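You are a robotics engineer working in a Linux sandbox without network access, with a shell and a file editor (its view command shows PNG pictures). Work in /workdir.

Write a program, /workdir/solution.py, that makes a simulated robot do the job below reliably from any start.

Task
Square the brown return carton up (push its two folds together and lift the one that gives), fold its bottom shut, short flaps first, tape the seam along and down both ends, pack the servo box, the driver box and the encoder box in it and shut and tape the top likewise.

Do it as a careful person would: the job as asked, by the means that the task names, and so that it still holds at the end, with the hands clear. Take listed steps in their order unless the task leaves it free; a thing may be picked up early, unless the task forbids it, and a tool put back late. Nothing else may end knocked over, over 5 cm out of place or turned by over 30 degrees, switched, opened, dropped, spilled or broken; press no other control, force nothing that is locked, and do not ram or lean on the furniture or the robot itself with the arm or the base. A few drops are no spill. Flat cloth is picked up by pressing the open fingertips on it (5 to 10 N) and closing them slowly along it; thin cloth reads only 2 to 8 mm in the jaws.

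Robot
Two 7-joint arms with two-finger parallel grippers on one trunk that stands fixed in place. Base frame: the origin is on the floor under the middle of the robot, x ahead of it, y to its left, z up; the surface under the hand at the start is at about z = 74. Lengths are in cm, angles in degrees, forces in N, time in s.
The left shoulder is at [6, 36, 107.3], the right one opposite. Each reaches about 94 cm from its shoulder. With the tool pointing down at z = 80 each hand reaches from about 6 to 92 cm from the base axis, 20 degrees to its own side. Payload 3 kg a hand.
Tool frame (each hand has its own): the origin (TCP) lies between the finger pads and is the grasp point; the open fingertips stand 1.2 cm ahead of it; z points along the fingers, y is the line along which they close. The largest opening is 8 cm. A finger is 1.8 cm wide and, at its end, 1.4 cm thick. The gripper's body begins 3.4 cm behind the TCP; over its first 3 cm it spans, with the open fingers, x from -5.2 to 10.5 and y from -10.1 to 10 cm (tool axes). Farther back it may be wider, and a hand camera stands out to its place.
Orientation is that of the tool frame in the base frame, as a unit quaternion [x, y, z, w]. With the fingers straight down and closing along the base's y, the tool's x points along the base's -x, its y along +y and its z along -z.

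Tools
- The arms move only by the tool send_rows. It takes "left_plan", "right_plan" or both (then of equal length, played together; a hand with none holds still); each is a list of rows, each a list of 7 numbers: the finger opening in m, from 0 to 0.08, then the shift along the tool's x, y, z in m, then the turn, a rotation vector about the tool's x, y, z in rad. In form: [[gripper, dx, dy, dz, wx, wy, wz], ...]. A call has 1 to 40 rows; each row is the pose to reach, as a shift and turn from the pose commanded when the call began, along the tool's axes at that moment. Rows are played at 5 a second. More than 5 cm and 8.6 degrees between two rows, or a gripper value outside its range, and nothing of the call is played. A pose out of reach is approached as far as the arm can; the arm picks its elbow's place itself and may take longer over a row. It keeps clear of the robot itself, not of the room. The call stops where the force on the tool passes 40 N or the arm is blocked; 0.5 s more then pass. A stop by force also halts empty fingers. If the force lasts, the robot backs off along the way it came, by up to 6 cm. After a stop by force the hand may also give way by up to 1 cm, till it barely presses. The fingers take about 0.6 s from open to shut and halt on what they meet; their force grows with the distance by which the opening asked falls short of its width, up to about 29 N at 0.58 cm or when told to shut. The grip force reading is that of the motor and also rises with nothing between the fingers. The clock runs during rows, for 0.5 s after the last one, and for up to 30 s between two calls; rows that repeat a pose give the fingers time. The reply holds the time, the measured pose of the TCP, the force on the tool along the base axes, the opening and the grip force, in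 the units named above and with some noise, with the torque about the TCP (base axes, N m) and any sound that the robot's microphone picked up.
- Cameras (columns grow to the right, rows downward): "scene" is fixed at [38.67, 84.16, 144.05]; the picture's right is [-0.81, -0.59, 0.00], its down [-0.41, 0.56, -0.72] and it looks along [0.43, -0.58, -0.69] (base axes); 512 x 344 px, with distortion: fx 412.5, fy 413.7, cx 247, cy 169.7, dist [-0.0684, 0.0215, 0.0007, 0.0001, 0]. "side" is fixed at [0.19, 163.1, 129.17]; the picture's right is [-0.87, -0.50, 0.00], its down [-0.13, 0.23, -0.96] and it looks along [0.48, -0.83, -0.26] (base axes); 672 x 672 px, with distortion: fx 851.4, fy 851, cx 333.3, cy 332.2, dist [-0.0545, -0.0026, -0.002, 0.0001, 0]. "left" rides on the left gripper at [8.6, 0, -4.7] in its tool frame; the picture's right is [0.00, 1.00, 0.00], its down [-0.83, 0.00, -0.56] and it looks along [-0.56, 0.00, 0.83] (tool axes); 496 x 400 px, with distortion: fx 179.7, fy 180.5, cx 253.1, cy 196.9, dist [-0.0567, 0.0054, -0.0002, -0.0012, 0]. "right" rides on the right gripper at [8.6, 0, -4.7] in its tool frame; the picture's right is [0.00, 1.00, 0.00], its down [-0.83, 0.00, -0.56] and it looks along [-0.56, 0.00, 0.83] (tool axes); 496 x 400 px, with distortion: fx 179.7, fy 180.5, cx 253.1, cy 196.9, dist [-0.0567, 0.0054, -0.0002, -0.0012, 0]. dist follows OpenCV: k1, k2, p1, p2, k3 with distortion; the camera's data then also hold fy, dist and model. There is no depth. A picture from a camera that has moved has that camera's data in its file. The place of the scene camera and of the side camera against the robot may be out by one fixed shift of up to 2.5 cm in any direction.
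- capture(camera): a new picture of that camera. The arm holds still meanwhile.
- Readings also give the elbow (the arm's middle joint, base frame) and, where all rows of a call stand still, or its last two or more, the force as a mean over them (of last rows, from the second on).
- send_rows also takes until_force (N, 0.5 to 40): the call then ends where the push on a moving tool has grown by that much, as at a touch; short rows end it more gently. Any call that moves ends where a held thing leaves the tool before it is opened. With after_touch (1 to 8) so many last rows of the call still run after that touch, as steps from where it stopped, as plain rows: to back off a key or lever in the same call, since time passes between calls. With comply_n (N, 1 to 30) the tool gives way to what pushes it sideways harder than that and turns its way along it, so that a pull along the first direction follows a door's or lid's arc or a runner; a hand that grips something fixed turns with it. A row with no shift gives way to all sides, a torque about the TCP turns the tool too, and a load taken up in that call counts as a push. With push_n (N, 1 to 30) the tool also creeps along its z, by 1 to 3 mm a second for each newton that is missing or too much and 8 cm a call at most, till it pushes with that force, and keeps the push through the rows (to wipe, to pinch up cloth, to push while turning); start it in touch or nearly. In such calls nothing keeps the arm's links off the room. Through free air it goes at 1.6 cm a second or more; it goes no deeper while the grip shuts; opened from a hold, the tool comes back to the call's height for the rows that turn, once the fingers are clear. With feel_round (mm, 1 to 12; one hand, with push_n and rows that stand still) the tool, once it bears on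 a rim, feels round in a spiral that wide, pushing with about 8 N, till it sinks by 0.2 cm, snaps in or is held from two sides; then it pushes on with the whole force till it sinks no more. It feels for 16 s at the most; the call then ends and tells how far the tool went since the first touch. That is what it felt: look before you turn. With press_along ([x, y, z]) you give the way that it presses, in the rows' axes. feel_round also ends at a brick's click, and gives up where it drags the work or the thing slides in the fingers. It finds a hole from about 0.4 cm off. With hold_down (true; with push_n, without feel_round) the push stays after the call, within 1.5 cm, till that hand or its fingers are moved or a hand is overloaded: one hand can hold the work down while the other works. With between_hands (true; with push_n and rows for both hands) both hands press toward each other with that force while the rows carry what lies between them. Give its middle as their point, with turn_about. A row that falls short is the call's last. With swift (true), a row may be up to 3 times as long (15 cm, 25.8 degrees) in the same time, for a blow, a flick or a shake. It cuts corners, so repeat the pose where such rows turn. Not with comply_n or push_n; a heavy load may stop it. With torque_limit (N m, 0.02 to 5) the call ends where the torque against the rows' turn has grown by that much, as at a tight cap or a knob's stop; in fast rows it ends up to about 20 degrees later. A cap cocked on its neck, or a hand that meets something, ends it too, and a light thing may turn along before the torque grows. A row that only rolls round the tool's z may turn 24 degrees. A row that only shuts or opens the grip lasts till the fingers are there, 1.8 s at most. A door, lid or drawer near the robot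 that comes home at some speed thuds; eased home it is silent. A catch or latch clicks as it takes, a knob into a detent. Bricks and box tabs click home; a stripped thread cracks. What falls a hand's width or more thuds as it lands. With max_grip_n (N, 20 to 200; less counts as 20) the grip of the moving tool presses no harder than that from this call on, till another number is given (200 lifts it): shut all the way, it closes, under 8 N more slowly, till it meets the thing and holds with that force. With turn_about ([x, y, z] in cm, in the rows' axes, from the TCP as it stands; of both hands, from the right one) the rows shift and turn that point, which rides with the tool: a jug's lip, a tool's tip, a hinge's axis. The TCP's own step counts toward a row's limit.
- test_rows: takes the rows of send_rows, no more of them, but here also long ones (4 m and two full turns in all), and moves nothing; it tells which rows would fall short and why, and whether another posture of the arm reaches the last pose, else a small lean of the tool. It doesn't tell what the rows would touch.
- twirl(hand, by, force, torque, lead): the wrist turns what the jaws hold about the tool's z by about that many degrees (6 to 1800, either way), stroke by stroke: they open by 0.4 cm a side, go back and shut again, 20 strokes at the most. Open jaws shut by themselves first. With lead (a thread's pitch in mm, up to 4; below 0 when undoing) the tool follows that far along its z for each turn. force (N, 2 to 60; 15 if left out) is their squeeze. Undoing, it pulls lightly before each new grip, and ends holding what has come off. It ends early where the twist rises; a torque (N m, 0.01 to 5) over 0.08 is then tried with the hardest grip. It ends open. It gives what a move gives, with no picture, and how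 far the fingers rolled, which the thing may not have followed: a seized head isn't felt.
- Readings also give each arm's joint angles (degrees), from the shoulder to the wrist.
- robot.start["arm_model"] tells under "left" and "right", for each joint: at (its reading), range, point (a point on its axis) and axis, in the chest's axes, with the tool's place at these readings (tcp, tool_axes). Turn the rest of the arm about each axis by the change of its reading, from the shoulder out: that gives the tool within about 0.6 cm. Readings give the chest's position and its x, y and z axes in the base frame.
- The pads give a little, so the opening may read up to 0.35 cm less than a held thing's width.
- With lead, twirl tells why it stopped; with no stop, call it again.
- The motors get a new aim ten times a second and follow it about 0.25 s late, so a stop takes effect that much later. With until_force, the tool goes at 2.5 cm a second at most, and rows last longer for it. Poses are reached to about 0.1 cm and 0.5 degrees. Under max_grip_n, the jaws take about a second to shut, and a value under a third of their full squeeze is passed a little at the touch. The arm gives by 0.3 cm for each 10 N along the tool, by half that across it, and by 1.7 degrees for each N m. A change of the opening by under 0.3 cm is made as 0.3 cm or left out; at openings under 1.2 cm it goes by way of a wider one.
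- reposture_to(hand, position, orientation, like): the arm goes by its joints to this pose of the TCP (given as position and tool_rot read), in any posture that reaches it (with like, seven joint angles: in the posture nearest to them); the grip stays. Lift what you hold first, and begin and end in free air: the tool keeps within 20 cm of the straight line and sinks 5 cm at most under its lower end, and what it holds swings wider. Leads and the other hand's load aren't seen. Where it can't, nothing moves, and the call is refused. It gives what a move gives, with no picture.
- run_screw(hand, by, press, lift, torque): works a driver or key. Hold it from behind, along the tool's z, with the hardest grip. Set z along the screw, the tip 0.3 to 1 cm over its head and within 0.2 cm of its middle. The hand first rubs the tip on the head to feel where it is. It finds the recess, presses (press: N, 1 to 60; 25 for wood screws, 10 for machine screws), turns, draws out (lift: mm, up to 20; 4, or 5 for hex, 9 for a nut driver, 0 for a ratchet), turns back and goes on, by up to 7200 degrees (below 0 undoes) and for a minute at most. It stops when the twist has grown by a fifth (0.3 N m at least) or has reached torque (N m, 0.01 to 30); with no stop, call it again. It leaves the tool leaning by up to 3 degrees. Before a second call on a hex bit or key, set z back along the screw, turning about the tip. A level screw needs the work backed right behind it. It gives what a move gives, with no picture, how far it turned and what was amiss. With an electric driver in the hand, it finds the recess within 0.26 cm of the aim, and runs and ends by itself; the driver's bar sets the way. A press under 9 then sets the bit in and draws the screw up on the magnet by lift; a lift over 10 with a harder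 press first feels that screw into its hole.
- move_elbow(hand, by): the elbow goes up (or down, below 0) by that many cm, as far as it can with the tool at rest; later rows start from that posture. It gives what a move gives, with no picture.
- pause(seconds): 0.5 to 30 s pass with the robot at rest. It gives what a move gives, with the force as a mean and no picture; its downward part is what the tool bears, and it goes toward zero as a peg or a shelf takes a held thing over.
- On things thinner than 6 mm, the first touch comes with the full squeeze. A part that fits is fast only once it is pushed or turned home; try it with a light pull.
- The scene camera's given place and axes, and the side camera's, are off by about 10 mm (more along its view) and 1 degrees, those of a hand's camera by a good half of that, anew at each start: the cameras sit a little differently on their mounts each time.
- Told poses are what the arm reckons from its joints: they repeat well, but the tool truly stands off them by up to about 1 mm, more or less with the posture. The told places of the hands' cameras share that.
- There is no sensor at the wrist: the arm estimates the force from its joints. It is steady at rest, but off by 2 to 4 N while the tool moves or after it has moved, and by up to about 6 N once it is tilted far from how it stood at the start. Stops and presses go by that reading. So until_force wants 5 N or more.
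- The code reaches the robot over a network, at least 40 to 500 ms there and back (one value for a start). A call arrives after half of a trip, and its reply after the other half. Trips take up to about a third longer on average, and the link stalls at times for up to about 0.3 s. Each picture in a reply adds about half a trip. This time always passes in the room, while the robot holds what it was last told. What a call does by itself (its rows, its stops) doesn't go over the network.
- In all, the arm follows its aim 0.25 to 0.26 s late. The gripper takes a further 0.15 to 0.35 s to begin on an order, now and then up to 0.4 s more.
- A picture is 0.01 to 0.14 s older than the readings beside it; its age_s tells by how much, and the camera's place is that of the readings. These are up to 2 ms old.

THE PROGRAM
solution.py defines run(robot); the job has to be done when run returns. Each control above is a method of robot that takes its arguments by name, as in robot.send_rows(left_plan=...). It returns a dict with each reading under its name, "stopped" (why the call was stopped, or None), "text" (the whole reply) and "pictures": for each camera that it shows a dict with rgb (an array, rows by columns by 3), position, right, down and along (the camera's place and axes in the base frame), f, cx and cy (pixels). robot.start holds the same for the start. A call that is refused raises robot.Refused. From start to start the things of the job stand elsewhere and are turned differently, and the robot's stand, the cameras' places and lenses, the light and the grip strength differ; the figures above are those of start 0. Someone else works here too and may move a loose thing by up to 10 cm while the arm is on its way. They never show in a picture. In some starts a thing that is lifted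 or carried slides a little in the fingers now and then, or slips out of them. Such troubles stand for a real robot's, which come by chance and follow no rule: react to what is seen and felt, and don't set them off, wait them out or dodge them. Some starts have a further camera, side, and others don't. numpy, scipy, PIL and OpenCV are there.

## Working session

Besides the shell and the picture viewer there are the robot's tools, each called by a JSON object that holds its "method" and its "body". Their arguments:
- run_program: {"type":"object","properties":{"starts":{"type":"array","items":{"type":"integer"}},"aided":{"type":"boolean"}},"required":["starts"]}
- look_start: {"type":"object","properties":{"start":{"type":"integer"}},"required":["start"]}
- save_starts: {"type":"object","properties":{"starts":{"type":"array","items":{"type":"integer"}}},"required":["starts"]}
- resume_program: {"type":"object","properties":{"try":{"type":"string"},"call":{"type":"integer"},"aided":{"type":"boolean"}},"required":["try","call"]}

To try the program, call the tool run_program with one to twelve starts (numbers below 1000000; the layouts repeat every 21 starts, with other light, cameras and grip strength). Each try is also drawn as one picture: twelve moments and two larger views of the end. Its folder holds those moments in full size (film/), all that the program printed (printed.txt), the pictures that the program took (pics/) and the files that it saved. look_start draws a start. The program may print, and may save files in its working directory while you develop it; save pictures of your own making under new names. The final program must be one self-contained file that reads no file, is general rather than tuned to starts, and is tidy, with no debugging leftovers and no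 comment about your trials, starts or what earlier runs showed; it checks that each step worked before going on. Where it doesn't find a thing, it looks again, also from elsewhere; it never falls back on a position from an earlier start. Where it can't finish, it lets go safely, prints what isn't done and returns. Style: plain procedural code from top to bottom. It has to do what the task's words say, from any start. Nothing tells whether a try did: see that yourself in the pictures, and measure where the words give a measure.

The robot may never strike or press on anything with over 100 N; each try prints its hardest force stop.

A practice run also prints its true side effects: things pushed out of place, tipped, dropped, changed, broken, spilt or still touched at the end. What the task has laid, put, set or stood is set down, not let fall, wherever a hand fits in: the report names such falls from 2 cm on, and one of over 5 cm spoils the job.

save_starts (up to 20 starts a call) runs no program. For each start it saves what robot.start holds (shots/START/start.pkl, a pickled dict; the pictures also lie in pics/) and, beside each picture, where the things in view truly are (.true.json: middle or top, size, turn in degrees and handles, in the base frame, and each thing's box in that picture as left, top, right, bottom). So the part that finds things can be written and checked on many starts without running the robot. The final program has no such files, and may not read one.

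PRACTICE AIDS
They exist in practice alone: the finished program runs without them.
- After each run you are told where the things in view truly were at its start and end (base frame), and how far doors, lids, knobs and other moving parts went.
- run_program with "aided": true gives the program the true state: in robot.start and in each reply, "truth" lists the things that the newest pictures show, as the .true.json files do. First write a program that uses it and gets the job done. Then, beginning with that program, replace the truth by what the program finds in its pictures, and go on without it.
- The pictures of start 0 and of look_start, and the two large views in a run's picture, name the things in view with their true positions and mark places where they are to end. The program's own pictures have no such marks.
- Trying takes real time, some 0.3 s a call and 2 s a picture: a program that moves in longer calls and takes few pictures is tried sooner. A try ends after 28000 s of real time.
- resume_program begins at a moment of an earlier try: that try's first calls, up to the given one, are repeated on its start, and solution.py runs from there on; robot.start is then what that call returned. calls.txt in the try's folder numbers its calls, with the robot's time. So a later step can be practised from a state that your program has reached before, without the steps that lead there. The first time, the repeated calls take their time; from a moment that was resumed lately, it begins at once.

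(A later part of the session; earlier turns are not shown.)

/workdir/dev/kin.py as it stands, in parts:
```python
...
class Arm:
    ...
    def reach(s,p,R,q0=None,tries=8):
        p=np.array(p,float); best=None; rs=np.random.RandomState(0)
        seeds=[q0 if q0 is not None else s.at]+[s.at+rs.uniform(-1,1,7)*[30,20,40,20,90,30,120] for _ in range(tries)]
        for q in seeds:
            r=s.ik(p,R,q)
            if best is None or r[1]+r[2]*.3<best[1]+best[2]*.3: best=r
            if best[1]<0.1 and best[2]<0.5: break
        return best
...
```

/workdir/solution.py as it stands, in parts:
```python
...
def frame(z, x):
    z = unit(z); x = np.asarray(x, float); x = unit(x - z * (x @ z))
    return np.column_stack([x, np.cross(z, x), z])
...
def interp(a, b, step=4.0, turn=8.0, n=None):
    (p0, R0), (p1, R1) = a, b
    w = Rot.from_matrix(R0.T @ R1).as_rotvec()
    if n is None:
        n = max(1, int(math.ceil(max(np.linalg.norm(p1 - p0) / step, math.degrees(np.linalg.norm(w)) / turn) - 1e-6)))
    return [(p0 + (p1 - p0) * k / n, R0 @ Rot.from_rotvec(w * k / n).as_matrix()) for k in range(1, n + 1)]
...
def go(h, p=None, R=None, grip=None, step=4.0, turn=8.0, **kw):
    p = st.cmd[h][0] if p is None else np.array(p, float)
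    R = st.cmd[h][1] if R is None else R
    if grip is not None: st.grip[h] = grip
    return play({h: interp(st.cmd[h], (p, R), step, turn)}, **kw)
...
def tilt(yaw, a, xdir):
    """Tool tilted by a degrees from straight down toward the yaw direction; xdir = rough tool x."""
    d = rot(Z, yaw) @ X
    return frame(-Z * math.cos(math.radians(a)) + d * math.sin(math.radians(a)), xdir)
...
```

View /workdir/view/a.png

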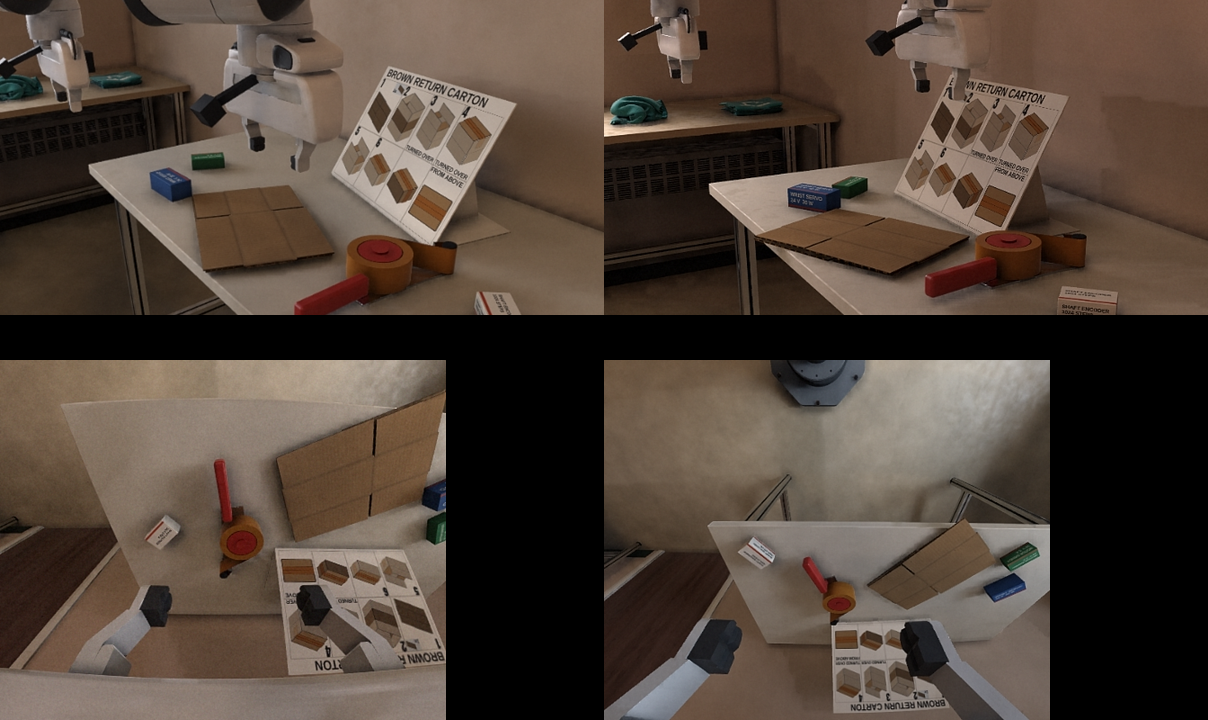

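```bash
cd /workdir/dev; cat e10.py; cat ../runs/016_start6/printed.txt | cut -c1-150 | head -30; cat ../runs/020_start6/printed.txt | cut -c1-150 | head -16; cat ../runs/025_start6/printed.txt | cut -c1-190 | head -30; sed -n 1,12p ../runs/034_start6/calls.txt; cat ../runs/034_start6/printed.txt | cut -c1-130 | head -40
```

```text
def run(robot):
    init(robot); snap('side'); st.grip['left'] = st.grip['right'] = 4
    (pl, Rl), (pr, Rr) = st.cmd['left'], st.cmd['right']
    print(pl, pr)
    go2((pl + [0, 2, -2], Rl), (pr + [0, -3, 2.5], Rr), step=0.5); cstate('a')
    go2((pl + [0, 5, -4], Rl), (pr + [0, -5, 4], Rr), step=0.5); cstate('b')
    go2((pl + [0, 9, -2], Rl), (pr + [0, -9, 8], Rr), step=1); cstate('c')
    took(robot.pause(seconds=20)); cstate('20s')
    go2((pl + [-10, 12, 25], DOWN), (pr + [-10, -20, 20], DOWN)); snap('side'); snap('scene')
    took(robot.pause(seconds=20)); cstate('40s'); show()
[67.3  36.14 81.68] [67.16 19.83 87.88]
a C[67.3, 22.1, 74.2] y-91 t0 bbf=0 btf=0 bw=79 fbf=0 ftf=0 lbf=-0 ltf=-0 lw=101 rbf=-0 rw=101 | FL [-0.8, -8.1, 10.1] FR [-1.7, -1.5, 2.9]
   stopped: stopped in row 7 (left hand): the force on the tool passed its limit at 44 N (the readings are from after the stop); the commanded pose is
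b C[67.3, 22.1, 74.2] y-91 t0 bbf=0 btf=0 bw=96 fbf=0 ftf=0 lbf=-0 ltf=-0 lw=84 rbf=-0 rw=84 | FL [-0.3, -2.0, -1.7] FR [-0.8, -2.3, 2.1]
c C[67.3, 22.1, 74.2] y-91 t0 bbf=0 btf=0 bw=96 fbf=0 ftf=0 lbf=-0 ltf=-0 lw=84 rbf=-0 rw=84 | FL [0.2, -13.9, 19.6] FR [-2.9, -0.8, 3.5]
20s C[67.3, 22.1, 74.2] y-91 t0 bbf=0 btf=0 bw=96 fbf=0 ftf=0 lbf=-0 ltf=-0 lw=84 rbf=-0 rw=84 | FL [0.0, -14.1, 19.2] FR [-2.9, -0.8, 3.4]
40s C[67.3, 22.1, 74.2] y-91 t0 bbf=0 btf=0 bw=96 fbf=0 ftf=0 lbf=-0 ltf=-0 lw=84 rbf=-0 rw=84 | FL [0.3, 0.2, -0.5] FR [-2.0, -1.0, 0.4]
 l t=155.2 p [57.3, 48.8, 106.54] F [0.3, 0.2, -0.5] M [0.02, -0.18, -0.01] op 4.0 gf 0.0 q [-92.4, -11.4, 75.1, 122.3, 14.2, 61.7, -24.5]
 r t=155.2 p [57.05, -0.19, 107.78] F [-2.0, -1.0, 0.4] M [0.09, -0.16, -0.02] op 4.0 gf 0.0 q [25.5, 12.9, 10.4, 100.9, -2.4, 66.2, 36.7]
w 10.7 f -0.3 C[67.3, 22.1, 74.2] y-91 t0 lw=84 rw=84 | FL [-0.9, -2.2, -0.8] FR [-2.1, -2.3, 3.0]
w 10.5 f 1.0 C[67.3, 22.1, 74.2] y-91 t0 lw=85 rw=85 | FL [-1.0, -0.5, -0.9] FR [-1.5, -3.2, 3.4]
w 10.3 f 2.3 C[67.3, 21.3, 74.2] y-91 t0 lw=89 rw=89 | FL [-1.7, 0.7, -0.5] FR [-1.6, -4.7, 5.0]
w 10.1 f 4.5 C[67.3, 21.1, 74.2] y-91 t0 lw=90 rw=90 | FL [-1.2, 3.1, -1.2] FR [-0.8, -6.7, 4.5]
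w 9.9 f 8.4 C[67.4, 21.1, 74.2] y-91 t0 lw=90 rw=90 | FL [-0.6, 6.6, -1.4] FR [-2.7, -10.8, 7.1]
turned C[61.1, 24.2, 86.5] y-92 t90 lw=90 rw=90 | FL [-0.7, 7.1, 0.2] FR [-1.3, -11.9, 4.3]
down C[61.1, 24.2, 85.6] y-91 t90 lw=90 rw=90 | FL [-0.5, 7.0, 2.8] FR [-0.8, -12.6, 6.6]
free C[61.0, 24.2, 85.6] y-92 t90 lw=90 rw=90 | FL [-0.9, -3.2, 0.1] FR [-1.1, -2.2, 3.2]
end C[61.0, 24.2, 85.6] y-92 t90 lw=90 rw=90 | FL [-1.3, -3.0, 0.6] FR [-2.9, -1.9, 3.7]
 l t=184.6 p [71.38, 40.58, 99.75] F [-1.3, -3.0, 0.6] M [-0.08, -0.03, 0.11] op 4.0 gf 0.1 q [-50.3, 58.0, 43.2, 76.6, 40.0, 94.0, 106.3]
 r t=184.6 p [70.75, 7.26, 99.78] F [-2.9, -1.9, 3.7] M [-0.17, 0.09, -0.43] op 4.0 gf 0.2 q [4.7, 47.1, 23.1, 82.7, 81.7, 63.5, 98.5]
 l t=322.0 p [85.0, 24.68, 103.92] F [0.5, -1.9, -1.2] M [-0.11, 0.01, 0.0] op 8.0 gf 0.0 q [-11.6, 72.7, 61.8, 23.0, -27.9, 91.2, -79.7]
 r t=322.0 p [55.34, 23.9, 104.39] F [-1.2, -1.1, -0.2] M [0.39, -0.07, -0.25] op 0.0 gf 21.5 q [68.9, 29.5, -21.8, 100.8, -17.4, 8.5, 79.9]
 l t=323.7 p [83.06, 24.65, 95.91] F [-0.3, -2.1, 0.4] M [0.0, -0.11, 0.05] op 8.0 gf 0.0 q [-29.1, 68.1, 62.1, 59.3, -26.7, 71.0, -76.3]
 r t=323.7 p [57.46, 23.79, 96.35] F [-1.8, -2.6, -1.1] M [0.48, 0.03, -0.07] op 0.0 gf 22.0 q [66.5, 39.4, -21.6, 98.1, -16.1, 1.2, 80.6]
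phi 15 C[61.3, 22.7, 85.6] y-84 t90 bbf=13 fbf=12 lbf=81 lw=89 rbf=81 rw=89 | FL [4.9, -2.0, -1.1] FR [-6.1, -2.1, 0.3]
phi 22 C[61.2, 22.6, 85.6] y-84 t89 bbf=15 fbf=20 lbf=81 lw=90 rbf=81 rw=90 | FL [6.7, -0.7, -1.1] FR [-6.9, -1.8, 1.0]
phi 30 C[61.3, 22.6, 85.6] y-84 t89 bbf=20 fbf=21 lbf=82 lw=90 rbf=81 rw=90 | FL [15.5, -0.6, -3.2] FR [-16.3, -3.2, 4.4]
phi 37 C[61.3, 22.6, 85.6] y-83 t90 bbf=23 fbf=24 ftf=2 lbf=82 lw=90 rbf=82 rw=90 | FL [22.7, 0.7, -4.0] FR [-23.1, -3.2, 9.1]
phi 45 C[60.9, 21.6, 85.6] y-78 t90 bbf=33 fbf=48 lbf=87 lw=90 rbf=86 rw=90 | FL [7.0, 0.2, -0.6] FR [-9.1, -2.4, 0.5]
phi 60 C[60.7, 21.4, 85.6] y-77 t90 bbf=47 fbf=61 lbf=88 lw=90 rbf=88 rw=90 | FL [7.7, -0.9, 1.7] FR [-10.2, -2.0, 4.4]
phi 75 C[60.7, 21.4, 85.6] y-77 t90 bbf=65 fbf=73 lbf=88 lw=91 rbf=89 rw=91 | FL [7.0, -1.1, 3.1] FR [-7.6, 0.3, 7.2]
phi 90 C[60.8, 21.4, 85.6] y-77 t90 bbf=84 btf=2 fbf=81 lbf=89 lw=91 rbf=89 rw=91 | FL [5.6, -1.7, 4.1] FR [-9.7, -1.4, 12.6]
phi 97 C[60.9, 21.4, 85.6] y-77 t90 bbf=89 btf=2 fbf=82 lbf=90 lw=91 rbf=90 rw=91 | FL [5.5, -1.3, 6.3] FR [-8.8, 0.7, 19.7]
 l t=339.1 p [75.2, 24.79, 91.86] F [5.5, -1.3, 6.3] M [0.05, 0.33, 0.14] op 7.92 gf 0.0 q [-45.3, 61.7, 64.9, 90.7, -28.0, 55.3, -72.3]
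 r t=339.1 p [65.56, 23.89, 92.94] F [-8.8, 0.7, 19.7] M [-0.88, 0.68, -0.44] op 0.0 gf 21.9 q [53.0, 51.0, -11.5, 80.3, -13.4, 6.7, 71.6]
phi 60 C[60.6, 21.3, 85.6] y-77 t90 bbf=52 fbf=64 lbf=88 lw=91 rbf=88 rw=91 | FL [0.5, -1.3, 0.2] FR [-0.1, -0.7, 0.8]
phi 30 C[60.6, 21.4, 85.6] y-77 t90 bbf=47 fbf=45 lbf=86 lw=90 rbf=86 rw=90 | FL [1.3, -0.5, -0.9] FR [-1.6, -0.8, 0.5]
up C[60.6, 21.4, 85.6] y-77 t90 bbf=47 fbf=45 lbf=86 lw=90 rbf=86 rw=90 | FL [0.2, -0.3, -0.4] FR [-1.4, -1.1, 0.3]
up C[60.6, 21.4, 85.6] y-77 t90 bbf=47 fbf=45 lbf=86 lw=90 rbf=86 rw=90 | FL [0.2, -0.3, -0.4] FR [-1.4, -1.1, 0.3]
1 2.3 s send_rows
2 7.0 s send_rows
3 9.9 s send_rows
4 11.0 s send_rows
5 12.7 s send_rows
6 14.3 s send_rows
7 14.7 s capture
8 19.1 s send_rows
9 20.8 s send_rows
10 22.8 s send_rows
11 24.5 s send_rows
12 25.6 s send_rows
x 11.5 z 1.6 l 10 Fs 0.2 Fw 3.3 Fz 0.3 Mw -0.35 op 2.21 [8.8, 8.3, 23.9, 119.2, 106.0, 42.2, 41.5]
x 12.2 z 1.0 l 58 Fs 0.0 Fw 0.3 Fz -1.4 Mw -0.60 op 2.21 [15.4, -1.1, 30.2, 140.3, 150.5, 44.5, -38.3]
x 12.2 z -1.3 l 58 Fs 1.6 Fw 2.6 Fz -0.1 Mw -0.59 op 2.21 [15.3, 2.3, 30.0, 140.6, 151.8, 46.9, -42.2]
x 11.8 z -1.3 l 58 Fs 0.8 Fw -0.8 Fz -1.0 Mw -0.51 op 2.21 [15.1, 2.6, 29.8, 140.2, 151.2, 46.9, -42.0]
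x 11.6 z -1.3 l 58 Fs 1.0 Fw -1.0 Fz 0.1 Mw -0.68 op 2.21 [15.0, 2.8, 29.6, 140.0, 150.8, 46.9, -41.6]
x 11.3 z -1.3 l 58 Fs 3.3 Fw -1.5 Fz 0.7 Mw -0.86 op 2.21 [14.9, 3.0, 29.6, 139.7, 150.4, 46.7, -40.9]
   >> heard: rip
x 11.1 z -1.3 l 58 Fs 4.4 Fw -1.4 Fz 0.0 Mw -0.98 op 2.21 [14.8, 3.1, 29.5, 139.5, 150.0, 46.6, -40.4]
x 10.8 z -1.3 l 58 Fs 5.3 Fw -0.9 Fz 0.4 Mw -1.03 op 2.22 [14.7, 3.4, 29.3, 139.2, 149.4, 46.6, -40.0]
   >> heard: rip
x 10.6 z -1.3 l 58 Fs 5.4 Fw -1.1 Fz 0.0 Mw -1.13 op 2.26 [14.5, 3.6, 29.2, 139.1, 149.1, 46.7, -39.8]
x 10.8 z -1.3 l 62 Fs -0.8 Fw -2.1 Fz -1.1 Mw -0.79 op 2.29 [15.1, 4.3, 29.3, 140.6, 152.4, 49.2, -47.5]
x 10.8 z -1.3 l 66 Fs 1.1 Fw -1.5 Fz -0.9 Mw -0.72 op 2.30 [15.7, 5.5, 29.4, 141.8, 154.9, 51.5, -54.3]
x 10.8 z -1.3 l 70 Fs 0.3 Fw -0.6 Fz -1.2 Mw -0.80 op 2.32 [16.2, 6.7, 29.3, 143.0, 156.8, 54.2, -60.7]
x 10.8 z -1.3 l 75 Fs 1.8 Fw -1.1 Fz -0.4 Mw -0.80 op 2.32 [17.0, 8.8, 29.2, 144.1, 159.0, 57.4, -68.5]
x 10.8 z -1.3 l 80 Fs 1.1 Fw -1.8 Fz 0.5 Mw -0.97 op 2.34 [17.7, 11.5, 28.6, 145.0, 159.8, 61.5, -76.0]
   >> heard: rip
x 10.8 z -3.3 l 80 Fs 5.4 Fw -1.0 Fz 0.6 Mw -0.86 op 2.34 [17.8, 15.1, 27.9, 144.5, 159.5, 63.7, -78.1]
x 10.8 z -3.3 l 90 Fs 6.6 Fw -0.1 Fz -1.4 Mw -0.84 op 2.34 [19.7, 21.5, 25.8, 144.8, 159.4, 71.2, -91.7]
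x 10.8 z -5.5 l 90 Fs 5.8 Fw -1.2 Fz -1.6 Mw -0.69 op 2.34 [20.1, 25.8, 24.7, 143.6, 158.3, 73.7, -94.2]
x 10.8 z -7.5 l 90 Fs 5.2 Fw -1.2 Fz -0.6 Mw -0.73 op 2.34 [21.7, 29.3, 22.6, 142.4, 157.7, 75.7, -95.0]
x 11.8 z -7.5 l 90 Fs -2.4 Fw -1.1 Fz -1.4 Mw -0.47 op 2.34 [22.1, 29.1, 23.0, 143.2, 158.8, 76.5, -96.1]
x 12.8 z -7.5 l 90 Fs -3.1 Fw -1.5 Fz -1.1 Mw -0.50 op 2.34 [22.5, 28.9, 23.7, 144.1, 159.8, 77.0, -96.7]
x 13.8 z -7.5 l 90 Fs -2.5 Fw -1.6 Fz -1.1 Mw -0.58 op 2.34 [23.0, 28.6, 24.5, 145.1, 161.2, 77.6, -97.4]
x 14.8 z -7.5 l 90 Fs -3.4 Fw -2.5 Fz -0.2 Mw -0.57 op 2.34 [23.4, 28.4, 25.2, 145.9, 162.3, 78.2, -98.0]
x 15.8 z -7.5 l 90 Fs -2.3 Fw -1.5 Fz -1.7 Mw -0.55 op 2.34 [23.8, 28.3, 25.9, 146.7, 163.4, 78.8, -98.6]
x 16.8 z -7.5 l 90 Fs -3.6 Fw -1.3 Fz -1.9 Mw -0.51 op 2.34 [19.7, 29.3, 30.5, 147.3, 163.5, 78.7, -101.2]
x 17.8 z -7.5 l 90 Fs -1.7 Fw -1.3 Fz -1.2 Mw -0.52 op 2.34 [15.6, 31.0, 34.9, 147.8, 163.5, 78.6, -104.0]
x 18.8 z -7.5 l 90 Fs -2.0 Fw -0.7 Fz -2.5 Mw -0.51 op 2.34 [11.9, 32.6, 39.0, 148.3, 163.5, 78.5, -106.8]
   >> heard: snap
x 19.8 z -7.5 l 90 Fs -1.5 Fw -0.1 Fz -2.8 Mw -0.55 op 2.34 [9.1, 34.4, 42.2, 148.9, 163.5, 78.7, -109.4]
```

```bash
mkdir -p /workdir/src && cd /workdir/src && cat > a_base.py <<'E'
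"""Squares up the return carton, tapes its bottom, packs the three boxes and tapes its top.

Lengths are in cm, angles in degrees, forces in N; places are in the base frame.
A pose is a pair: the place of the TCP and the matrix of the tool's axes.
"""
import math
from types import SimpleNamespace

import cv2
import numpy as np
from scipy.spatial.transform import Rotation

X, Y, Z = np.eye(3)
HANDS = ('left', 'right')
SIDE = {'left': 1, 'right': -1}
SHOULDER = {'left': np.array([6.0, 36.0, 107.3]), 'right': np.array([6.0, -36.0, 107.3])}
REST = {'left': np.array([50.0, 46.0, 105.0]), 'right': np.array([50.0, -18.0, 105.0])}
DOWN = np.diag([-1.0, 1.0, -1.0])
TIP = 1.2                # the fingertips stand this far ahead of the TCP
FINGER_WIDTH, FINGER_THICKNESS = 1.8, 1.4
TABLE = 74.0

# The carton: hinge to hinge, and the thickness of its board.
LENGTH, WIDTH, WALL, FLAP, BOARD = 20.0, 14.0, 9.1, 7.15, 0.37
# Height of the long flaps' hinges; those of the short flaps lie one board lower.
RIM = {'bottom': TABLE + 16.2, 'top': TABLE + 9.85}
BOXES = {'servo box': (10.5, 5.2, 4.2), 'driver box': (8.5, 4.6, 3.0), 'encoder box': (8.0, 5.0, 3.4)}

now = SimpleNamespace(robot=None, readings={}, pose={}, opening={}, heard=[])


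class Trouble(Exception):
    """A step did not work."""


# ------------------------------------------------------------------ geometry

def sin(degrees):
    return math.sin(math.radians(degrees))


def cos(degrees):
    return math.cos(math.radians(degrees))


def unit(vector):
    return np.asarray(vector, float) / np.linalg.norm(vector)


def turned(axis, degrees):
    return Rotation.from_rotvec(unit(axis) * math.radians(degrees)).as_matrix()


def heading(yaw):
    return np.array([cos(yaw), sin(yaw), 0.0])


def yaw_of(vector):
    return math.degrees(math.atan2(vector[1], vector[0]))


def wrapped(angle, period=360.0):
    return (angle + period / 2) % period - period / 2


def at_height(point, height):
    return np.array([point[0], point[1], height], float)


def tool_axes(fingers, camera_side):
    z = unit(fingers)
    x = unit(camera_side - z * (camera_side @ z))
    return np.column_stack([x, np.cross(z, x), z])


def leaning(wrist_side, lean, camera_side):
    """Tool axes with the fingers down and the wrist leaning over toward wrist_side."""
    return tool_axes(-Z * cos(lean) - wrist_side * sin(lean), camera_side)


def tips_at(point, axes):
    return point - TIP * axes[:, 2], axes


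def shifted(pose, shift):
    return pose[0] + shift, pose[1]


def lean_and_spin(hand, pose):
    """Splits the tool's turn into a lean and a spin about the vertical that the wrist can reach."""
    turn = Rotation.from_matrix(pose[1] @ DOWN)
    _, _, z, w = turn.as_quat()
    middle = yaw_of(pose[0] - SHOULDER[hand]) - 45 * SIDE[hand]
    spin = middle + wrapped(2 * math.degrees(math.atan2(z, w)) - middle)
    return (turn * Rotation.from_rotvec(-Z * math.radians(spin))).as_rotvec(), spin


def within_reach(hand, pose):
    place, axes = pose
    flange = place - 21.0 * axes[:, 2] - SHOULDER[hand]
    along = flange @ axes[:, 2]
    aside = np.linalg.norm(flange - along * axes[:, 2])
    wrist = SIDE[hand] * (lean_and_spin(hand, pose)[1] - yaw_of(flange))
    return math.hypot(aside - 8.8, along) < 69.5 and -198 < wrist < 108


# ------------------------------------------------------------------ motion

def take(reply):
    """Keeps the readings and the sounds of a reply."""
    now.readings.update(reply)
    now.heard += [line[6:].strip() for line in reply['text'].splitlines() if line.startswith('heard:')]
    return reply


def measured(hand):
    return (np.array(now.readings[hand + '_position'], float),
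            Rotation.from_quat(now.readings[hand + '_tool_rot']).as_matrix())


def force(hand):
    return np.array(now.readings[hand + '_force'], float)


def way(hand, start, end, count):
    (lean0, spin0), (lean1, spin1) = lean_and_spin(hand, start), lean_and_spin(hand, end)
    return [(start[0] + (end[0] - start[0]) * k,
             Rotation.from_rotvec(lean0 + (lean1 - lean0) * k).as_matrix()
             @ turned(Z, spin0 + (spin1 - spin0) * k) @ DOWN) for k in np.arange(1, count + 1) / count]


def rows_needed(hand, start, end, step, turn):
    (lean0, spin0), (lean1, spin1) = lean_and_spin(hand, start), lean_and_spin(hand, end)
    angle = np.linalg.norm(np.degrees(lean1 - lean0)) + abs(spin1 - spin0)
    return max(1, math.ceil(max(np.linalg.norm(end[0] - start[0]) / step, angle / turn) - 1e-6))


def follow(step=4.0, turn=8.0, until_force=None, **waypoints):
    """Moves the named hands together through their lists of poses; tells whether a touch ended it."""
    paths = {hand: [] for hand in waypoints}
    last = dict(now.pose)
    for poses in zip(*waypoints.values()):
        goals = dict(zip(waypoints, poses))
        count = max(rows_needed(hand, last[hand], goals[hand], step, turn) for hand in goals)
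        for hand in goals:
            paths[hand] += way(hand, last[hand], goals[hand], count)
        last = goals
    options = {'until_force': until_force} if until_force else {}
    for first in range(0, len(next(iter(paths.values()))), 40):
        plans = {}
        for hand, path in paths.items():
            place, axes = now.pose[hand]
            plans[hand + '_plan'] = [
                [now.opening[hand] / 100, *map(float, axes.T @ (pose[0] - place) / 100),
                 *map(float, Rotation.from_matrix(axes.T @ pose[1]).as_rotvec())] for pose in path[first:first + 40]]
            now.pose[hand] = path[first:first + 40][-1]
        stopped = take(now.robot.send_rows(**plans, **options))['stopped']
        short = [hand for hand in paths if np.linalg.norm(measured(hand)[0] - now.pose[hand][0]) > 2.0]
        if stopped or short:
            now.pose.update({hand: measured(hand) for hand in paths})
            if until_force and stopped:
                return True
            raise Trouble(stopped or 'the %s hand fell short of its place' % short[0])
    return False


def move(hand, *poses, **options):
    return follow(**{hand: poses}, **options)


def move_both(*pairs, **options):
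    follow(left=[pair[0] for pair in pairs], right=[pair[1] for pair in pairs], **options)


def both_shifted(pair, shift):
    return [shifted(pose, shift) for pose in pair]


def set_jaws(hand, opening, max_grip=200):
    now.opening[hand] = opening
    take(now.robot.send_rows(**{hand + '_plan': [[opening / 100, 0, 0, 0, 0, 0, 0]] * 2}, max_grip_n=max_grip))
    return now.readings[hand + '_opening']


def over_the_top(hand, pose, height):
    """Waypoints: straight up, across at that height or more, and down to the pose."""
    now.pose[hand] = measured(hand)
    return [(at_height(place, max(place[2], height)), axes) for place, axes in (now.pose[hand], pose)] + [pose]


def travel(hand, pose, height=102.0):
    move(hand, *over_the_top(hand, pose, height))


def travel_both(pair, height=102.0):
    follow(**{hand: over_the_top(hand, pose, height) for hand, pose in zip(HANDS, pair)})


def rest(hand):
    now.opening[hand] = 8.0
    travel(hand, (REST[hand], DOWN))


def rest_both():
    now.opening.update(left=8.0, right=8.0)
    travel_both([(REST[hand], DOWN) for hand in HANDS])

E
cat > c_job.py <<'E'

# ------------------------------------------------------------------ the boxes

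def box_axes(camera_yaw, raise_camera, roll=0.0):
    """Tool axes with the camera toward that yaw and raised, then rolled about the camera's heading."""
    side = heading(camera_yaw)
    return turned(side, roll) @ leaning(-side, raise_camera, side)


def box_grip(hand, box, height, tilts):
    """The first grip across the box, among those tilts, that the hand reaches, or None."""
    yaws = sorted((box.yaw, box.yaw + 180), key=lambda yaw: abs(wrapped(yaw - 180 + 45 * SIDE[hand])))
    for raise_camera, roll in tilts:
        for yaw in yaws:
            pose = tips_at(at_height(box.centre, height), box_axes(yaw, raise_camera, roll))
            if within_reach(hand, pose) and within_reach(hand, shifted(pose, 8 * Z)):
                return SimpleNamespace(pose=pose, yaw=yaw, raise_camera=raise_camera)
    return None


def close_on_box(hand, name, pose):
    width = BOXES[name][1]
    now.opening[hand] = width + 1.8
    travel(hand, shifted(pose, 5 * Z), pose[0][2] + 8)
    move(hand, pose, step=1.5)
    if abs(set_jaws(hand, 0.0, max_grip=20) - width) > 0.6:
        set_jaws(hand, width + 1.8)
        move(hand, shifted(pose, 8 * Z))
        raise Trouble('the jaws missed the ' + name)


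def shift_box(hand, name, box, place):
    """Sets a box down at that place, its length pointing away from the robot."""
    height = TABLE + max(1.5, BOXES[name][2] - 2.2)
    tilts = sorted(((up, roll) for up in (0, 10, 20, 30, -10) for roll in (0, 8, -8, 16, -16)),
                   key=lambda tilt: abs(tilt[0]) + 2 * abs(tilt[1]))
    grip = box_grip(hand, box, height, tilts)
    if grip is None:
        raise Trouble('the %s is out of reach' % name)
    close_on_box(hand, name, grip.pose)
    yaw = 0 if abs(wrapped(grip.yaw)) < 90 else 180
    down = tips_at(at_height(place, height + 0.1), box_axes(yaw, grip.raise_camera))
    move(hand, shifted(grip.pose, 4.8 * Z), shifted(down, 4.8 * Z), shifted(down, Z), step=2.5, turn=6)
    move(hand, down, step=0.5)
    set_jaws(hand, BOXES[name][1] + 1.8)
    move(hand, shifted(down, 8 * Z))


def free_place(hand, name, boxes, site):
    """The nearest place beside the work that is clear of the other boxes."""
    if hand == 'right':
        return np.array([site[0] - 3, -18.5, 0.0])
    places = [np.array([site[0] + x, y, 0.0]) for x in (-1, 6, 13) for y in range(58, 78, 3)]
    others = [box.centre for other, box in boxes.items() if other != name]
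    places = [place for place in places if all(np.linalg.norm(place - other) > 11.5 for other in others)]
    return min(places, key=lambda place: np.linalg.norm(place - boxes[name].centre) + 3 * place[0])


def in_the_way(name, box, site):
    length, width, _ = BOXES[name]
    half_x = (length * abs(cos(box.yaw)) + width * abs(sin(box.yaw))) / 2
    half_y = (length * abs(sin(box.yaw)) + width * abs(cos(box.yaw))) / 2
    beside = box.centre[1] - site[1]
    if beside < 0:
        return beside + half_y > -32.0
    return beside - half_y < (30.0 if box.centre[0] - half_x < site[0] + 13 else 22.0)


def clear_boxes(site):
    boxes = {name: find_box(name) for name in BOXES}
    for name in BOXES:
        if in_the_way(name, boxes[name], site):
            hand = 'left' if boxes[name].centre[1] > site[1] else 'right'
            shift_box(hand, name, boxes[name], free_place(hand, name, boxes, site))
            boxes[name] = find_box(name)
            rest(hand)


def pack(name, hand, carton, along, roll, height, site):
    """Lowers a box, lying across the carton, to that far from its middle and lets go."""
    tall = BOXES[name][2]
    box = find_box(name)
    grip = box_grip(hand, box, TABLE + tall - 1.15, [(12, 0)])
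    if grip is None:
        shift_box(hand, name, box, free_place(hand, name, {other: find_box(other) for other in BOXES}, site))
        grip = box_grip(hand, find_box(name), TABLE + tall - 1.15, [(12, 0)])
    close_on_box(hand, name, grip.pose)
    yaw = yaw_of(carton.across)
    floor = RIM['top'] - 8.7
    down = tips_at(at_height(carton.centre + along * carton.along + 0.5 * carton.across, floor + height),
                   box_axes(yaw, 12, roll))
    above = at_height(down[0], RIM['top'] + 10), down[1]
    move(hand, shifted(grip.pose, Z), step=0.5)
    move(hand, (at_height(grip.pose[0], above[0][2]), grip.pose[1]), above, step=3, turn=6)
    move(hand, shifted(down, 1.5 * Z), step=1.2)
    move(hand, down, step=0.4)
    set_jaws(hand, BOXES[name][1] + 0.6)
    move(hand, shifted(down, 2 * Z - 1.0 * down[1][:, 2]), step=0.6)
    move(hand, shifted(now.pose[hand], 12 * Z), step=2)
    rest(hand)


# ------------------------------------------------------------------ the tape gun

GUN_GRIP = np.array([-4.3, -1.8, 0.0])    # in the gun's frame: x to its head, z up while it lies
GUN_ROLLER = np.array([14.1, -5.15, 0.0])
GUN_HEIGHT = TABLE + 2.9
GUN_IN_HAND = np.array([-4.1, 1.7, 1.12]), turned(Y, 14.5) @ DOWN


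def gun_grip(gun):
    axes = turned(Z, gun.yaw)
    return at_height(gun.centre + axes @ GUN_GRIP, GUN_HEIGHT), axes @ leaning(-X, 14, -X)


def take_gun():
    gun = find_gun()
    grip = gun_grip(gun)
    now.opening['right'] = 5.0
    travel('right', shifted(grip, 6 * Z), TABLE + 16)
    move('right', grip, step=2)
    if not 1.9 < set_jaws('right', 0.0) < 2.6:
        raise Trouble("the jaws missed the tape gun's handle")
    return gun


def lay_gun(gun):
    grip = gun_grip(gun)
    move('right', shifted(grip, 2 * Z), step=2.5, turn=5)
    move('right', grip, step=0.5)
    set_jaws('right', 5.0)
    move('right', shifted(grip, 8 * Z))
    rest('right')


def roller_at(point, seam, slope):
    """The right hand's pose with the gun's roller there and its handle sloping from upright toward seam."""
    head = -Z * cos(slope) - seam * sin(slope)
    back = -seam * cos(slope) + Z * sin(slope)
    place, turn = GUN_IN_HAND
    axes = np.column_stack([head, back, np.cross(head, back)]) @ turn.T
    return point - axes @ (place + turn @ GUN_ROLLER), axes


# ------------------------------------------------------------------ squaring and turning the carton

def drag_flat(site):
    """Slides the flat carton to the site, with its bottom flaps toward the robot."""
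    for _ in range(4):
        flat = find_flat()
        turn = wrapped(-90 - flat.yaw)
        if abs(turn) < 3 and np.linalg.norm(flat.centre - site) < 1.5:
            return flat
        end = DOWN if turn > -100 else turned(Z, 180) @ DOWN
        start = turned(Z, -turn) @ end
        now.opening['left'] = 8.0
        travel('left', tips_at(at_height(flat.centre, TABLE + 2.5), start), TABLE + 14)
        if not move('left', tips_at(at_height(flat.centre, TABLE), start), until_force=6):
            raise Trouble('the flat carton was not felt')
        height = now.pose['left'][0][2] - 0.4
        move('left', (at_height(flat.centre, height), start), (at_height(site, height), end), step=1.5, turn=4)
        move('left', shifted(now.pose['left'], 12 * Z))
    raise Trouble('the flat carton would not slide to its place')


def on_folds(flat, angle, gap, lift=0.0):
    """Both hands at the folds of the tube when it is opened by that angle; gap is left at each fold."""
    e = heading(flat.yaw)
    tip_up = np.interp(angle, [85, 100, 135], [0, 8, 22])
    to_left = LENGTH * (Z * sin(tip_up) - e * cos(tip_up))
    to_right = WIDTH * (e * cos(angle - tip_up) + Z * sin(angle - tip_up))
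    corner = at_height(flat.centre, TABLE + BOARD) + e * ((LENGTH + WIDTH) / 2 - WIDTH * cos(min(angle, 60)))
    line = unit(to_right - to_left)
    left = corner + to_left - gap * line + np.interp(angle, [30, 90], [0, 0.8]) * (1 - tip_up / 22) * Z
    right = corner + to_right + gap * line + lift * Z
    left_axes = leaning(-e, np.interp(angle, [10, 25, 75, 100, 135], [10, 22, 26, 42, 62]), -e)
    right_axes = leaning(e, np.interp(angle, [2, 40, 100], [20, 22, 42]), -e)
    return (tips_at(left + FINGER_WIDTH / 2 * left_axes[:, 0], left_axes),
            tips_at(right - FINGER_WIDTH / 2 * right_axes[:, 0], right_axes))


def square_up(flat):
    """Pushes the folds together, lifts the right one and bends the creases past square, so that they stay."""
    def sweep(start, end):
        move_both(*[on_folds(flat, angle, np.interp(angle, [10, 40, 90], [-0.9, -0.6, -0.3]))
                    for angle in np.linspace(start, end, int(abs(end - start) / 3) + 2)[1:]])

    now.opening.update(left=4.0, right=4.0)
    travel_both(both_shifted(on_folds(flat, 2, 1.5), 6 * Z), TABLE + 16)
    move_both(on_folds(flat, 2, 1.5), step=2)
    move_both(on_folds(flat, 2, -0.4), step=0.3)
    move_both(on_folds(flat, 2, -0.65, 1.0), step=0.3)
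    for gap in (-0.8, -0.9, -1.0, -1.1):
        move_both(on_folds(flat, 2, gap, 1.2), step=0.3)
    sweep(8, 40)
    sweep(40, 135)
    sweep(135, 86)
    left, right = on_folds(flat, 70, 2.5)
    move_both((shifted(left, 2 * Z), shifted(right, 3 * Z)), step=1)


def roll_over(carton, start, end, rolls, lean=8.0, opening=4.0, lift=5.0):
    """Holds the carton between both hands at its short walls and rolls it a quarter turn away from the robot.

    start and end are the places of the middle between the hands before and after.
    """
    along = carton.along

    def hands(middle, half, roll):
        return [tips_at(middle + out * (half + FINGER_WIDTH / 2 * sin(lean)),
                        turned(along, roll) @ leaning(out, 90 - lean, Z)) for out in (along, -along)]

    half = LENGTH / 2 + BOARD
    now.opening.update(left=opening, right=opening)
    travel_both(hands(start + 12 * Z, half + 3.5, rolls[0]))
    move_both(hands(start, half + 2.5, rolls[0]), step=3)
    move_both(hands(start, half + 0.8, rolls[0]), step=0.6)
    before = force('left') - force('right')
    for squeeze in np.arange(0.1, 1.4, 0.2):
        move_both(hands(start, half - squeeze, rolls[0]), step=0.4)
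        if (force('left') - force('right') - before) @ along / 2 > 7:
            break
    else:
        raise Trouble('the carton was not felt between the hands')
    move_both(*[hands(start + (end + Z - start) * k + Z * lift * sin(180 * k) ** 0.6, half - squeeze,
                      np.interp(k, [0.05, 0.9], rolls)) for k in np.linspace(0, 1, 25)[1:]])
    move_both(hands(end, half - squeeze, rolls[1]), step=0.3)
    move_both(hands(end, half + 2.5, rolls[1]), step=0.7)
    move_both(hands(end + 14 * Z, half + 4, rolls[1]))


def stand_bottom_up(site):
    tube = find_carton('lying')
    roll_over(tube, at_height(tube.centre, TABLE + 10), at_height(site + 2.63 * X, TABLE + 11.6), (-45, 45))


def turn_upright(site):
    carton = find_carton('bottom')
    roll_over(carton, at_height(carton.centre - 2.6 * carton.across, TABLE + 11.6), at_height(site, TABLE + 10),
              (-45, 45))
    carton = find_carton('lying')
    roll_over(carton, at_height(carton.centre - 1.6 * carton.across, TABLE + 10.9),
              at_height(site + 3.5 * X, TABLE + 6.9), (-78, 12), lean=14, opening=2.5, lift=3.5)


# ------------------------------------------------------------------ the flaps

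def hinges(carton, end, short):
    """The hinge's middle and the outward direction of the left hand's flap and of the right hand's."""
    out, half = (carton.along, LENGTH / 2) if short else (carton.across, WIDTH / 2)
    middle = at_height(carton.centre, RIM[end] - BOARD * short)
    return [(middle + half * out, out), (middle - half * out, -out)]


def on_flap(hinge, out, fold, lean, radius, camera_side, faces=(-FINGER_WIDTH / 2, FINGER_WIDTH / 2), board=BOARD):
    """The pose in which a finger bears from the side out on a flap that is folded in by that angle.

    faces tells how far the finger's outer and inner face lie inward of the tool's axis.
    """
    up_flap, off_flap = Z * cos(fold) - out * sin(fold), out * cos(fold) + Z * sin(fold)
    up_finger, inward = Z * cos(lean) + out * sin(lean), Z * sin(lean) - out * cos(lean)
    outer, inner = faces
    if fold < -lean:
        tips = FLAP * up_flap - (FLAP - radius) * up_finger - inner * inward
    elif fold < 90 - lean:
        tips = radius * up_flap - inner * inward
    else:
        tips = (radius - inner + outer) * up_flap - outer * inward
    return tips_at(hinge + board * off_flap + tips, leaning(out, lean, camera_side))


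def arc(start, end):
    return np.linspace(start, end, int(abs(end - start) / 6) + 2)


def fold_short_flaps(carton, end, start, most):
    """Bends both short flaps in past square, each with the inner finger of an open hand."""
    flaps = hinges(carton, end, short=True)

    def hands(fold, gap=0.0):
        return [shifted(on_flap(hinge, out, fold, np.interp(fold, [120, 170], [20, 3]),
                                np.interp(fold, [-30, 0], [5.2, 4.4]), -carton.across,
                                faces=(4.0, 4.0 + FINGER_THICKNESS)), gap * out) for hinge, out in flaps]

    now.opening.update(left=8.0, right=8.0)
    travel_both(hands(start, 1.8))
    move_both(*[hands(fold) for fold in arc(start, most)], step=1)
    move_both(*[hands(fold) for fold in arc(most, 50)], step=1.5)
    move_both(both_shifted(hands(50), 8 * Z))


def on_long_flap(hand, carton, end, fold, gap=0.0):
    hinge, out = hinges(carton, end, short=False)[HANDS.index(hand)]
    lean = np.interp(fold, [20, 80], [5, 22]) if hand == 'left' else np.interp(fold, [0, 60], [42, 52])
    return shifted(on_flap(hinge, out, fold, lean, np.interp(fold, [20, 80], [5.2, 4.2]), out), gap * out)


def fold_long_flaps_together(carton):
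    def hands(fold, gap=0.0):
        return [on_long_flap(hand, carton, 'bottom', fold, gap) for hand in HANDS]

    now.opening.update(left=8.0, right=8.0)
    travel_both(hands(0, 1.8))
    move_both(*[hands(fold) for fold in arc(0, 45)], step=0.8)
    move_both(*[hands(fold) for fold in arc(45, 92)], step=0.8)
    move_both(*[hands(fold) for fold in arc(92, 30)], step=1.5)
    move_both(both_shifted(hands(30), 6 * Z))


def fold_long_flaps_in_turn(carton):
    """The left hand holds both short flaps down while the right folds the near flap; then the far one."""
    hold = tips_at(at_height(carton.centre + 4.3 * carton.across, RIM['top']), tool_axes(-Z, carton.across))
    now.opening.update(left=8.0, right=8.0)
    travel_both([shifted(hold, 7 * Z), on_long_flap('right', carton, 'top', -75, 2.0)], RIM['top'] + 12)
    move('left', hold, step=0.8)
    move('right', *[on_long_flap('right', carton, 'top', fold) for fold in arc(-75, 92)], step=1)
    move('left', shifted(hold, 3 * Z), step=1.5)
    travel('left', on_long_flap('left', carton, 'top', -75, 1.8), RIM['top'] + 9)
    move('left', *[on_long_flap('left', carton, 'top', fold) for fold in arc(-75, 92)], step=1)
    move_both(*[[on_long_flap(hand, carton, 'top', fold) for hand in HANDS] for fold in arc(92, 25)], step=1.5)
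    move_both(both_shifted([now.pose[hand] for hand in HANDS], 6 * Z))


def spread_flaps(carton, short):
    """Bends a pair of top flaps far outward, so that they stay out of the hands' way."""
    flaps = hinges(carton, 'top', short)

    def hands(spread):
        return [on_flap(hinge, -out, spread, -np.interp(spread, [20, 110], [18, 0]),
                        np.interp(spread, [20, 100], [5.3, 4.4]), out, board=0.0) for hinge, out in flaps]

    now.opening.update(left=6.0, right=6.0)
    travel_both(hands(-10), RIM['top'] + 11)
    move_both(*[hands(spread) for spread in arc(-10, 138)], step=1)
    move_both(*[hands(spread) for spread in arc(138, 55)], step=1.5)
    move_both(both_shifted(hands(55), 8 * Z))


# ------------------------------------------------------------------ taping

TAPE_SITE = np.array([69.0, 3.0, 0.0])
TAPE_YAW = 168.0
GUN_WAIT = np.array([66.0, -22.0, 104.0])


def end_hold(centre, along, height):
    """The left hand's open fingers on both long flaps, near one end of the seam."""
    return tips_at(at_height(centre + 7 * along, height), leaning(along, 30, along))


def side_hold(carton, height):
    """The left hand's fingers beside the seam."""
    side = np.cross(carton.along, Z)
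    return tips_at(at_height(carton.centre + 5.7 * side, height), leaning(side, 40, side))


def slide_carton(carton, height, centre, yaw):
    """Presses the long flaps down and slides the carton to that place and yaw."""
    now.opening['left'] = 8.0
    travel('left', end_hold(carton.centre, carton.along, height + 5.5), height + 9)
    move('left', end_hold(carton.centre, carton.along, height), step=0.6)
    start = yaw_of(carton.along)
    move('left', *[end_hold(carton.centre + (centre - carton.centre) * k, heading(start + (yaw - start) * k), height)
                   for k in np.linspace(0, 1, 25)[1:]])
    return carton_at(centre, yaw)


def run_tape(carton, top):
    """Rolls the tape up the far wall, along the seam and down the near wall, and tears it off."""
    seam = carton.along
    middle = at_height(carton.centre, top)
    wall = LENGTH / 2 + BOARD + 1.1
    at = [-wall - 3.0, 5.0, 20.0]

    def roll(*goals, step=0.6):
        poses = []
        for goal in goals:
            count = int(max(math.dist(at[:2], goal[:2]) / step, abs(goal[2] - at[2]) / 5)) + 1
            poses += [roller_at(middle + x * seam + z * Z, seam, slope)
                      for x, z, slope in np.linspace(at, goal, count + 1)[1:]]
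            at[:] = goal
        move('right', *poses)

    move('right', roller_at(middle + at[0] * seam + at[1] * Z, seam, at[2]), step=3, turn=6)
    roll((-wall - 2.5, 2.0, -20), (-wall - 1.2, -6.2, -20), step=1.5)
    for x in (-wall - 0.3, -wall, -wall + 0.25, -wall + 0.55):
        roll((x, -6.2, -20))
    roll((x, -0.5, -20))
    roll((x - 0.1, 1.0, -20), (-wall + 0.7, 1.9, -15), (-9.3, 1.9, 0))
    for z in (1.3, 1.0, 0.8):
        roll((-9.3, z, 0))
    roll((-4.0, z, 5))
    hold = side_hold(carton, top + 0.15)
    move('left', shifted(now.pose['left'], 3 * Z + seam), step=1.5)
    move('left', shifted(now.pose['left'], 3 * Z + 10 * np.cross(seam, Z)), shifted(hold, 4 * Z + 2 * np.cross(seam, Z)),
         shifted(hold, Z))
    move('left', hold, step=0.3)
    roll((-2.0, z, 10), (10.0, z, 10))
    roll((11.3, 1.6, 15), (wall + 0.9, 1.0, 58), (wall + 0.9, -1.3, 82), step=1)
    for x in (wall + 0.2, wall - 0.1, wall - 0.35, wall - 0.6):
        roll((x, -1.3, 82))
    roll((x, -3.3, 88), (x, -7.0, 88))
    roll((x + 10, -7.0, 88), step=1)
    roll((x + 8, 5.0, 70), step=2)


def tape_seam(end, site, park):
    top = RIM[end] + BOARD
    carton = find_carton(end)
    take_gun()
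    move('right', shifted(now.pose['right'], 3 * Z), step=0.5)
    move('right', (GUN_WAIT, now.pose['right'][1]), step=2.5)
    lying = now.pose['right']
    carton = slide_carton(carton, top + 0.1, TAPE_SITE, TAPE_YAW)
    run_tape(carton, top)
    move('right', shifted(now.pose['right'], 6 * Z - 18 * Y), lying, step=3, turn=6)
    move('left', shifted(now.pose['left'], 3 * Z), step=1.5)
    slide_carton(carton, top + 0.05, site, 90.0)
    move('left', shifted(now.pose['left'], 3 * Z), step=1.5)
    rest('left')
    lay_gun(park)


def carton_at(centre, yaw):
    along = heading(yaw)
    return SimpleNamespace(centre=at_height(centre, 0.0), along=along, across=np.cross(along, Z))

E
cat > ../dev/aid.py <<'E'

# ================= dev harness =================
import sys, pickle, os
np.set_printoptions(precision=2, suppress=True, linewidth=170)
DEV = SimpleNamespace(n=0, truth={}, quiet=False)
def T(name):
    return DEV.truth.get(name) or DEV.truth.get('brown return carton ' + name)
def cstate():
    out = []
    for t in now.readings.get('truth') or []:
        n = t['name']
        if n == 'brown return carton': out.insert(0, 'C%s y%.0f t%s' % (','.join('%.1f' % v for v in t['centre']), t['yaw'], t.get('tilt')))
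        elif n.startswith('brown') and 'now' in t and abs(t['now']) > 1.5 and 'back wall' not in n and 'right wall' not in n:
            out.append('%s=%.0f' % (''.join(w[0] for w in n.split()[3:5]), t['now']))
    return ' '.join(out[:1] + sorted(out[1:]))
_take = take
def take(reply):
    h0 = len(now.heard); _take(reply); DEV.n += 1
    for t in reply.get('truth') or []: DEV.truth[t['name']] = t
    f = sys._getframe(1); names = []
    while f and f.f_code.co_name != 'run':
        if f.f_code.co_name not in ('follow', 'move', 'move_both', 'travel', 'travel_both', 'take', 'snap', 'photo'): names.append('%s:%d' % (f.f_code.co_name, f.f_lineno))
        f = f.f_back
    r = now.readings
    if 'left_position' in reply and not DEV.quiet:
        fm = lambda v: ','.join('%.0f' % x for x in v)
        print('%d t%.0f %s L%s F%s o%.1f R%s F%s o%.2f | %s %s %s' % (DEV.n, r['time'], '<'.join(names[:2]), fm(r['left_position']), fm(r['left_force']), r['left_opening'], fm(r['right_position']), fm(r['right_force']), r['right_opening'], cstate(), ' '.join(now.heard[h0:]), reply['stopped'] or ''))
        extra = [l for l in reply['text'].splitlines() if l.strip() and not l.startswith(('left_', 'right_', 'time', 'chest', 'heard', 'left joints', 'right joints', 'taken', 'stops so far')) and l != reply['stopped']]
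        if extra and not reply['stopped']: print('   >>', ' / '.join(extra)[:260])
        for h in HANDS:
            q = r[h + '_joint angles']
            if abs(q[4]) > 160 or q[5] < -29 or q[6] > 115 or q[6] < -205 or q[3] < 32 or abs(q[1]) > 95 or abs(q[0]) > 160 or abs(q[2]) > 160: print('   limit?', h, q)
    return reply
def snap(cam='side'):
    return take(now.robot.capture(camera=cam))['pictures'][cam]
def refresh():
    DEV.truth = {}
    for c in ('scene', 'side'): snap(c)
def find_box(name):
    if not T(name): refresh()
    if not T(name): snap('left'); snap('right')
    t = T(name); return SimpleNamespace(centre=at_height(t['centre'], 0), yaw=t['yaw'])
def find_gun():
    refresh()
    if not T('red tape gun'): snap('right')
    t = T('red tape gun'); return SimpleNamespace(centre=at_height(t['centre'], 0), yaw=t['yaw'])
def find_flat():
    refresh(); t = T('brown return carton')
    return SimpleNamespace(centre=at_height(np.array(t['centre']) + 7 * heading(t['yaw']), 0), yaw=t['yaw'])
def find_carton(state):
    refresh(); t = T('brown return carton'); yaw = 90 + wrapped(t['yaw'] - 90, 180)
    if yaw < 30: yaw += 180
    c = np.array(t['centre']); ac = np.cross(heading(yaw), Z)
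    if state == 'bottom': c = c + 7.18 * ac
    if state == 'top': c = c - 7.18 * ac
    print('   carton', state, c, yaw, T('inside top'), T('inside'))
    return carton_at(c, yaw)
def begin(robot):
    now.robot = robot; now.readings.update(robot.start)
    for h in HANDS:
        now.pose[h] = measured(h); o = robot.start[h + '_opening']; now.opening[h] = 8.0 if o > 7.8 else o
    for t in robot.start.get('truth') or []: DEV.truth[t['name']] = t
def mark(s): print('#### %s (call %d, t=%.0f)' % (s, DEV.n, now.readings['time']))
E
cat > ../dev/r1.py <<'E'
def run(robot):
    begin(robot)
    site = np.array([XC if XC else 68.0, 18.0, 0.0])
    try:
        rest_both(); clear_boxes(site); mark('boxes clear')
        home = take_gun(); park = SimpleNamespace(centre=np.array([site[0] + 13, -6.0, 0]), yaw=0.0)
        move('right', shifted(now.pose['right'], 2 * Z), step=0.5); lay_gun(park); mark('gun parked')
        flat = drag_flat(site); mark('dragged')
        square_up(flat); mark('squared')
        stand_bottom_up(site); mark('stood')
        fold_short_flaps(find_carton('bottom'), 'bottom', 0, 170); mark('short')
        fold_long_flaps_together(find_carton('bottom')); mark('long')
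        tape_seam('bottom', site, park); mark('taped')
        turn_upright(site); mark('upright')
        spread_flaps(find_carton('top'), False); mark('spread long')
        spread_flaps(find_carton('top'), True); mark('spread short')
    except Trouble as e:
        print('TROUBLE', e)
    refresh()
XC = 68.0
E
cat > ../dev/mk <<'E'
#!/bin/sh
cd /workdir; cat src/a_base.py src/c_job.py dev/aid.py dev/$1.py > solution.py && python3 -c "import ast;ast.parse(open('/workdir/solution.py').read())"
E
chmod +x ../dev/mk; ../dev/mk r1
```

```text
(no output)
```

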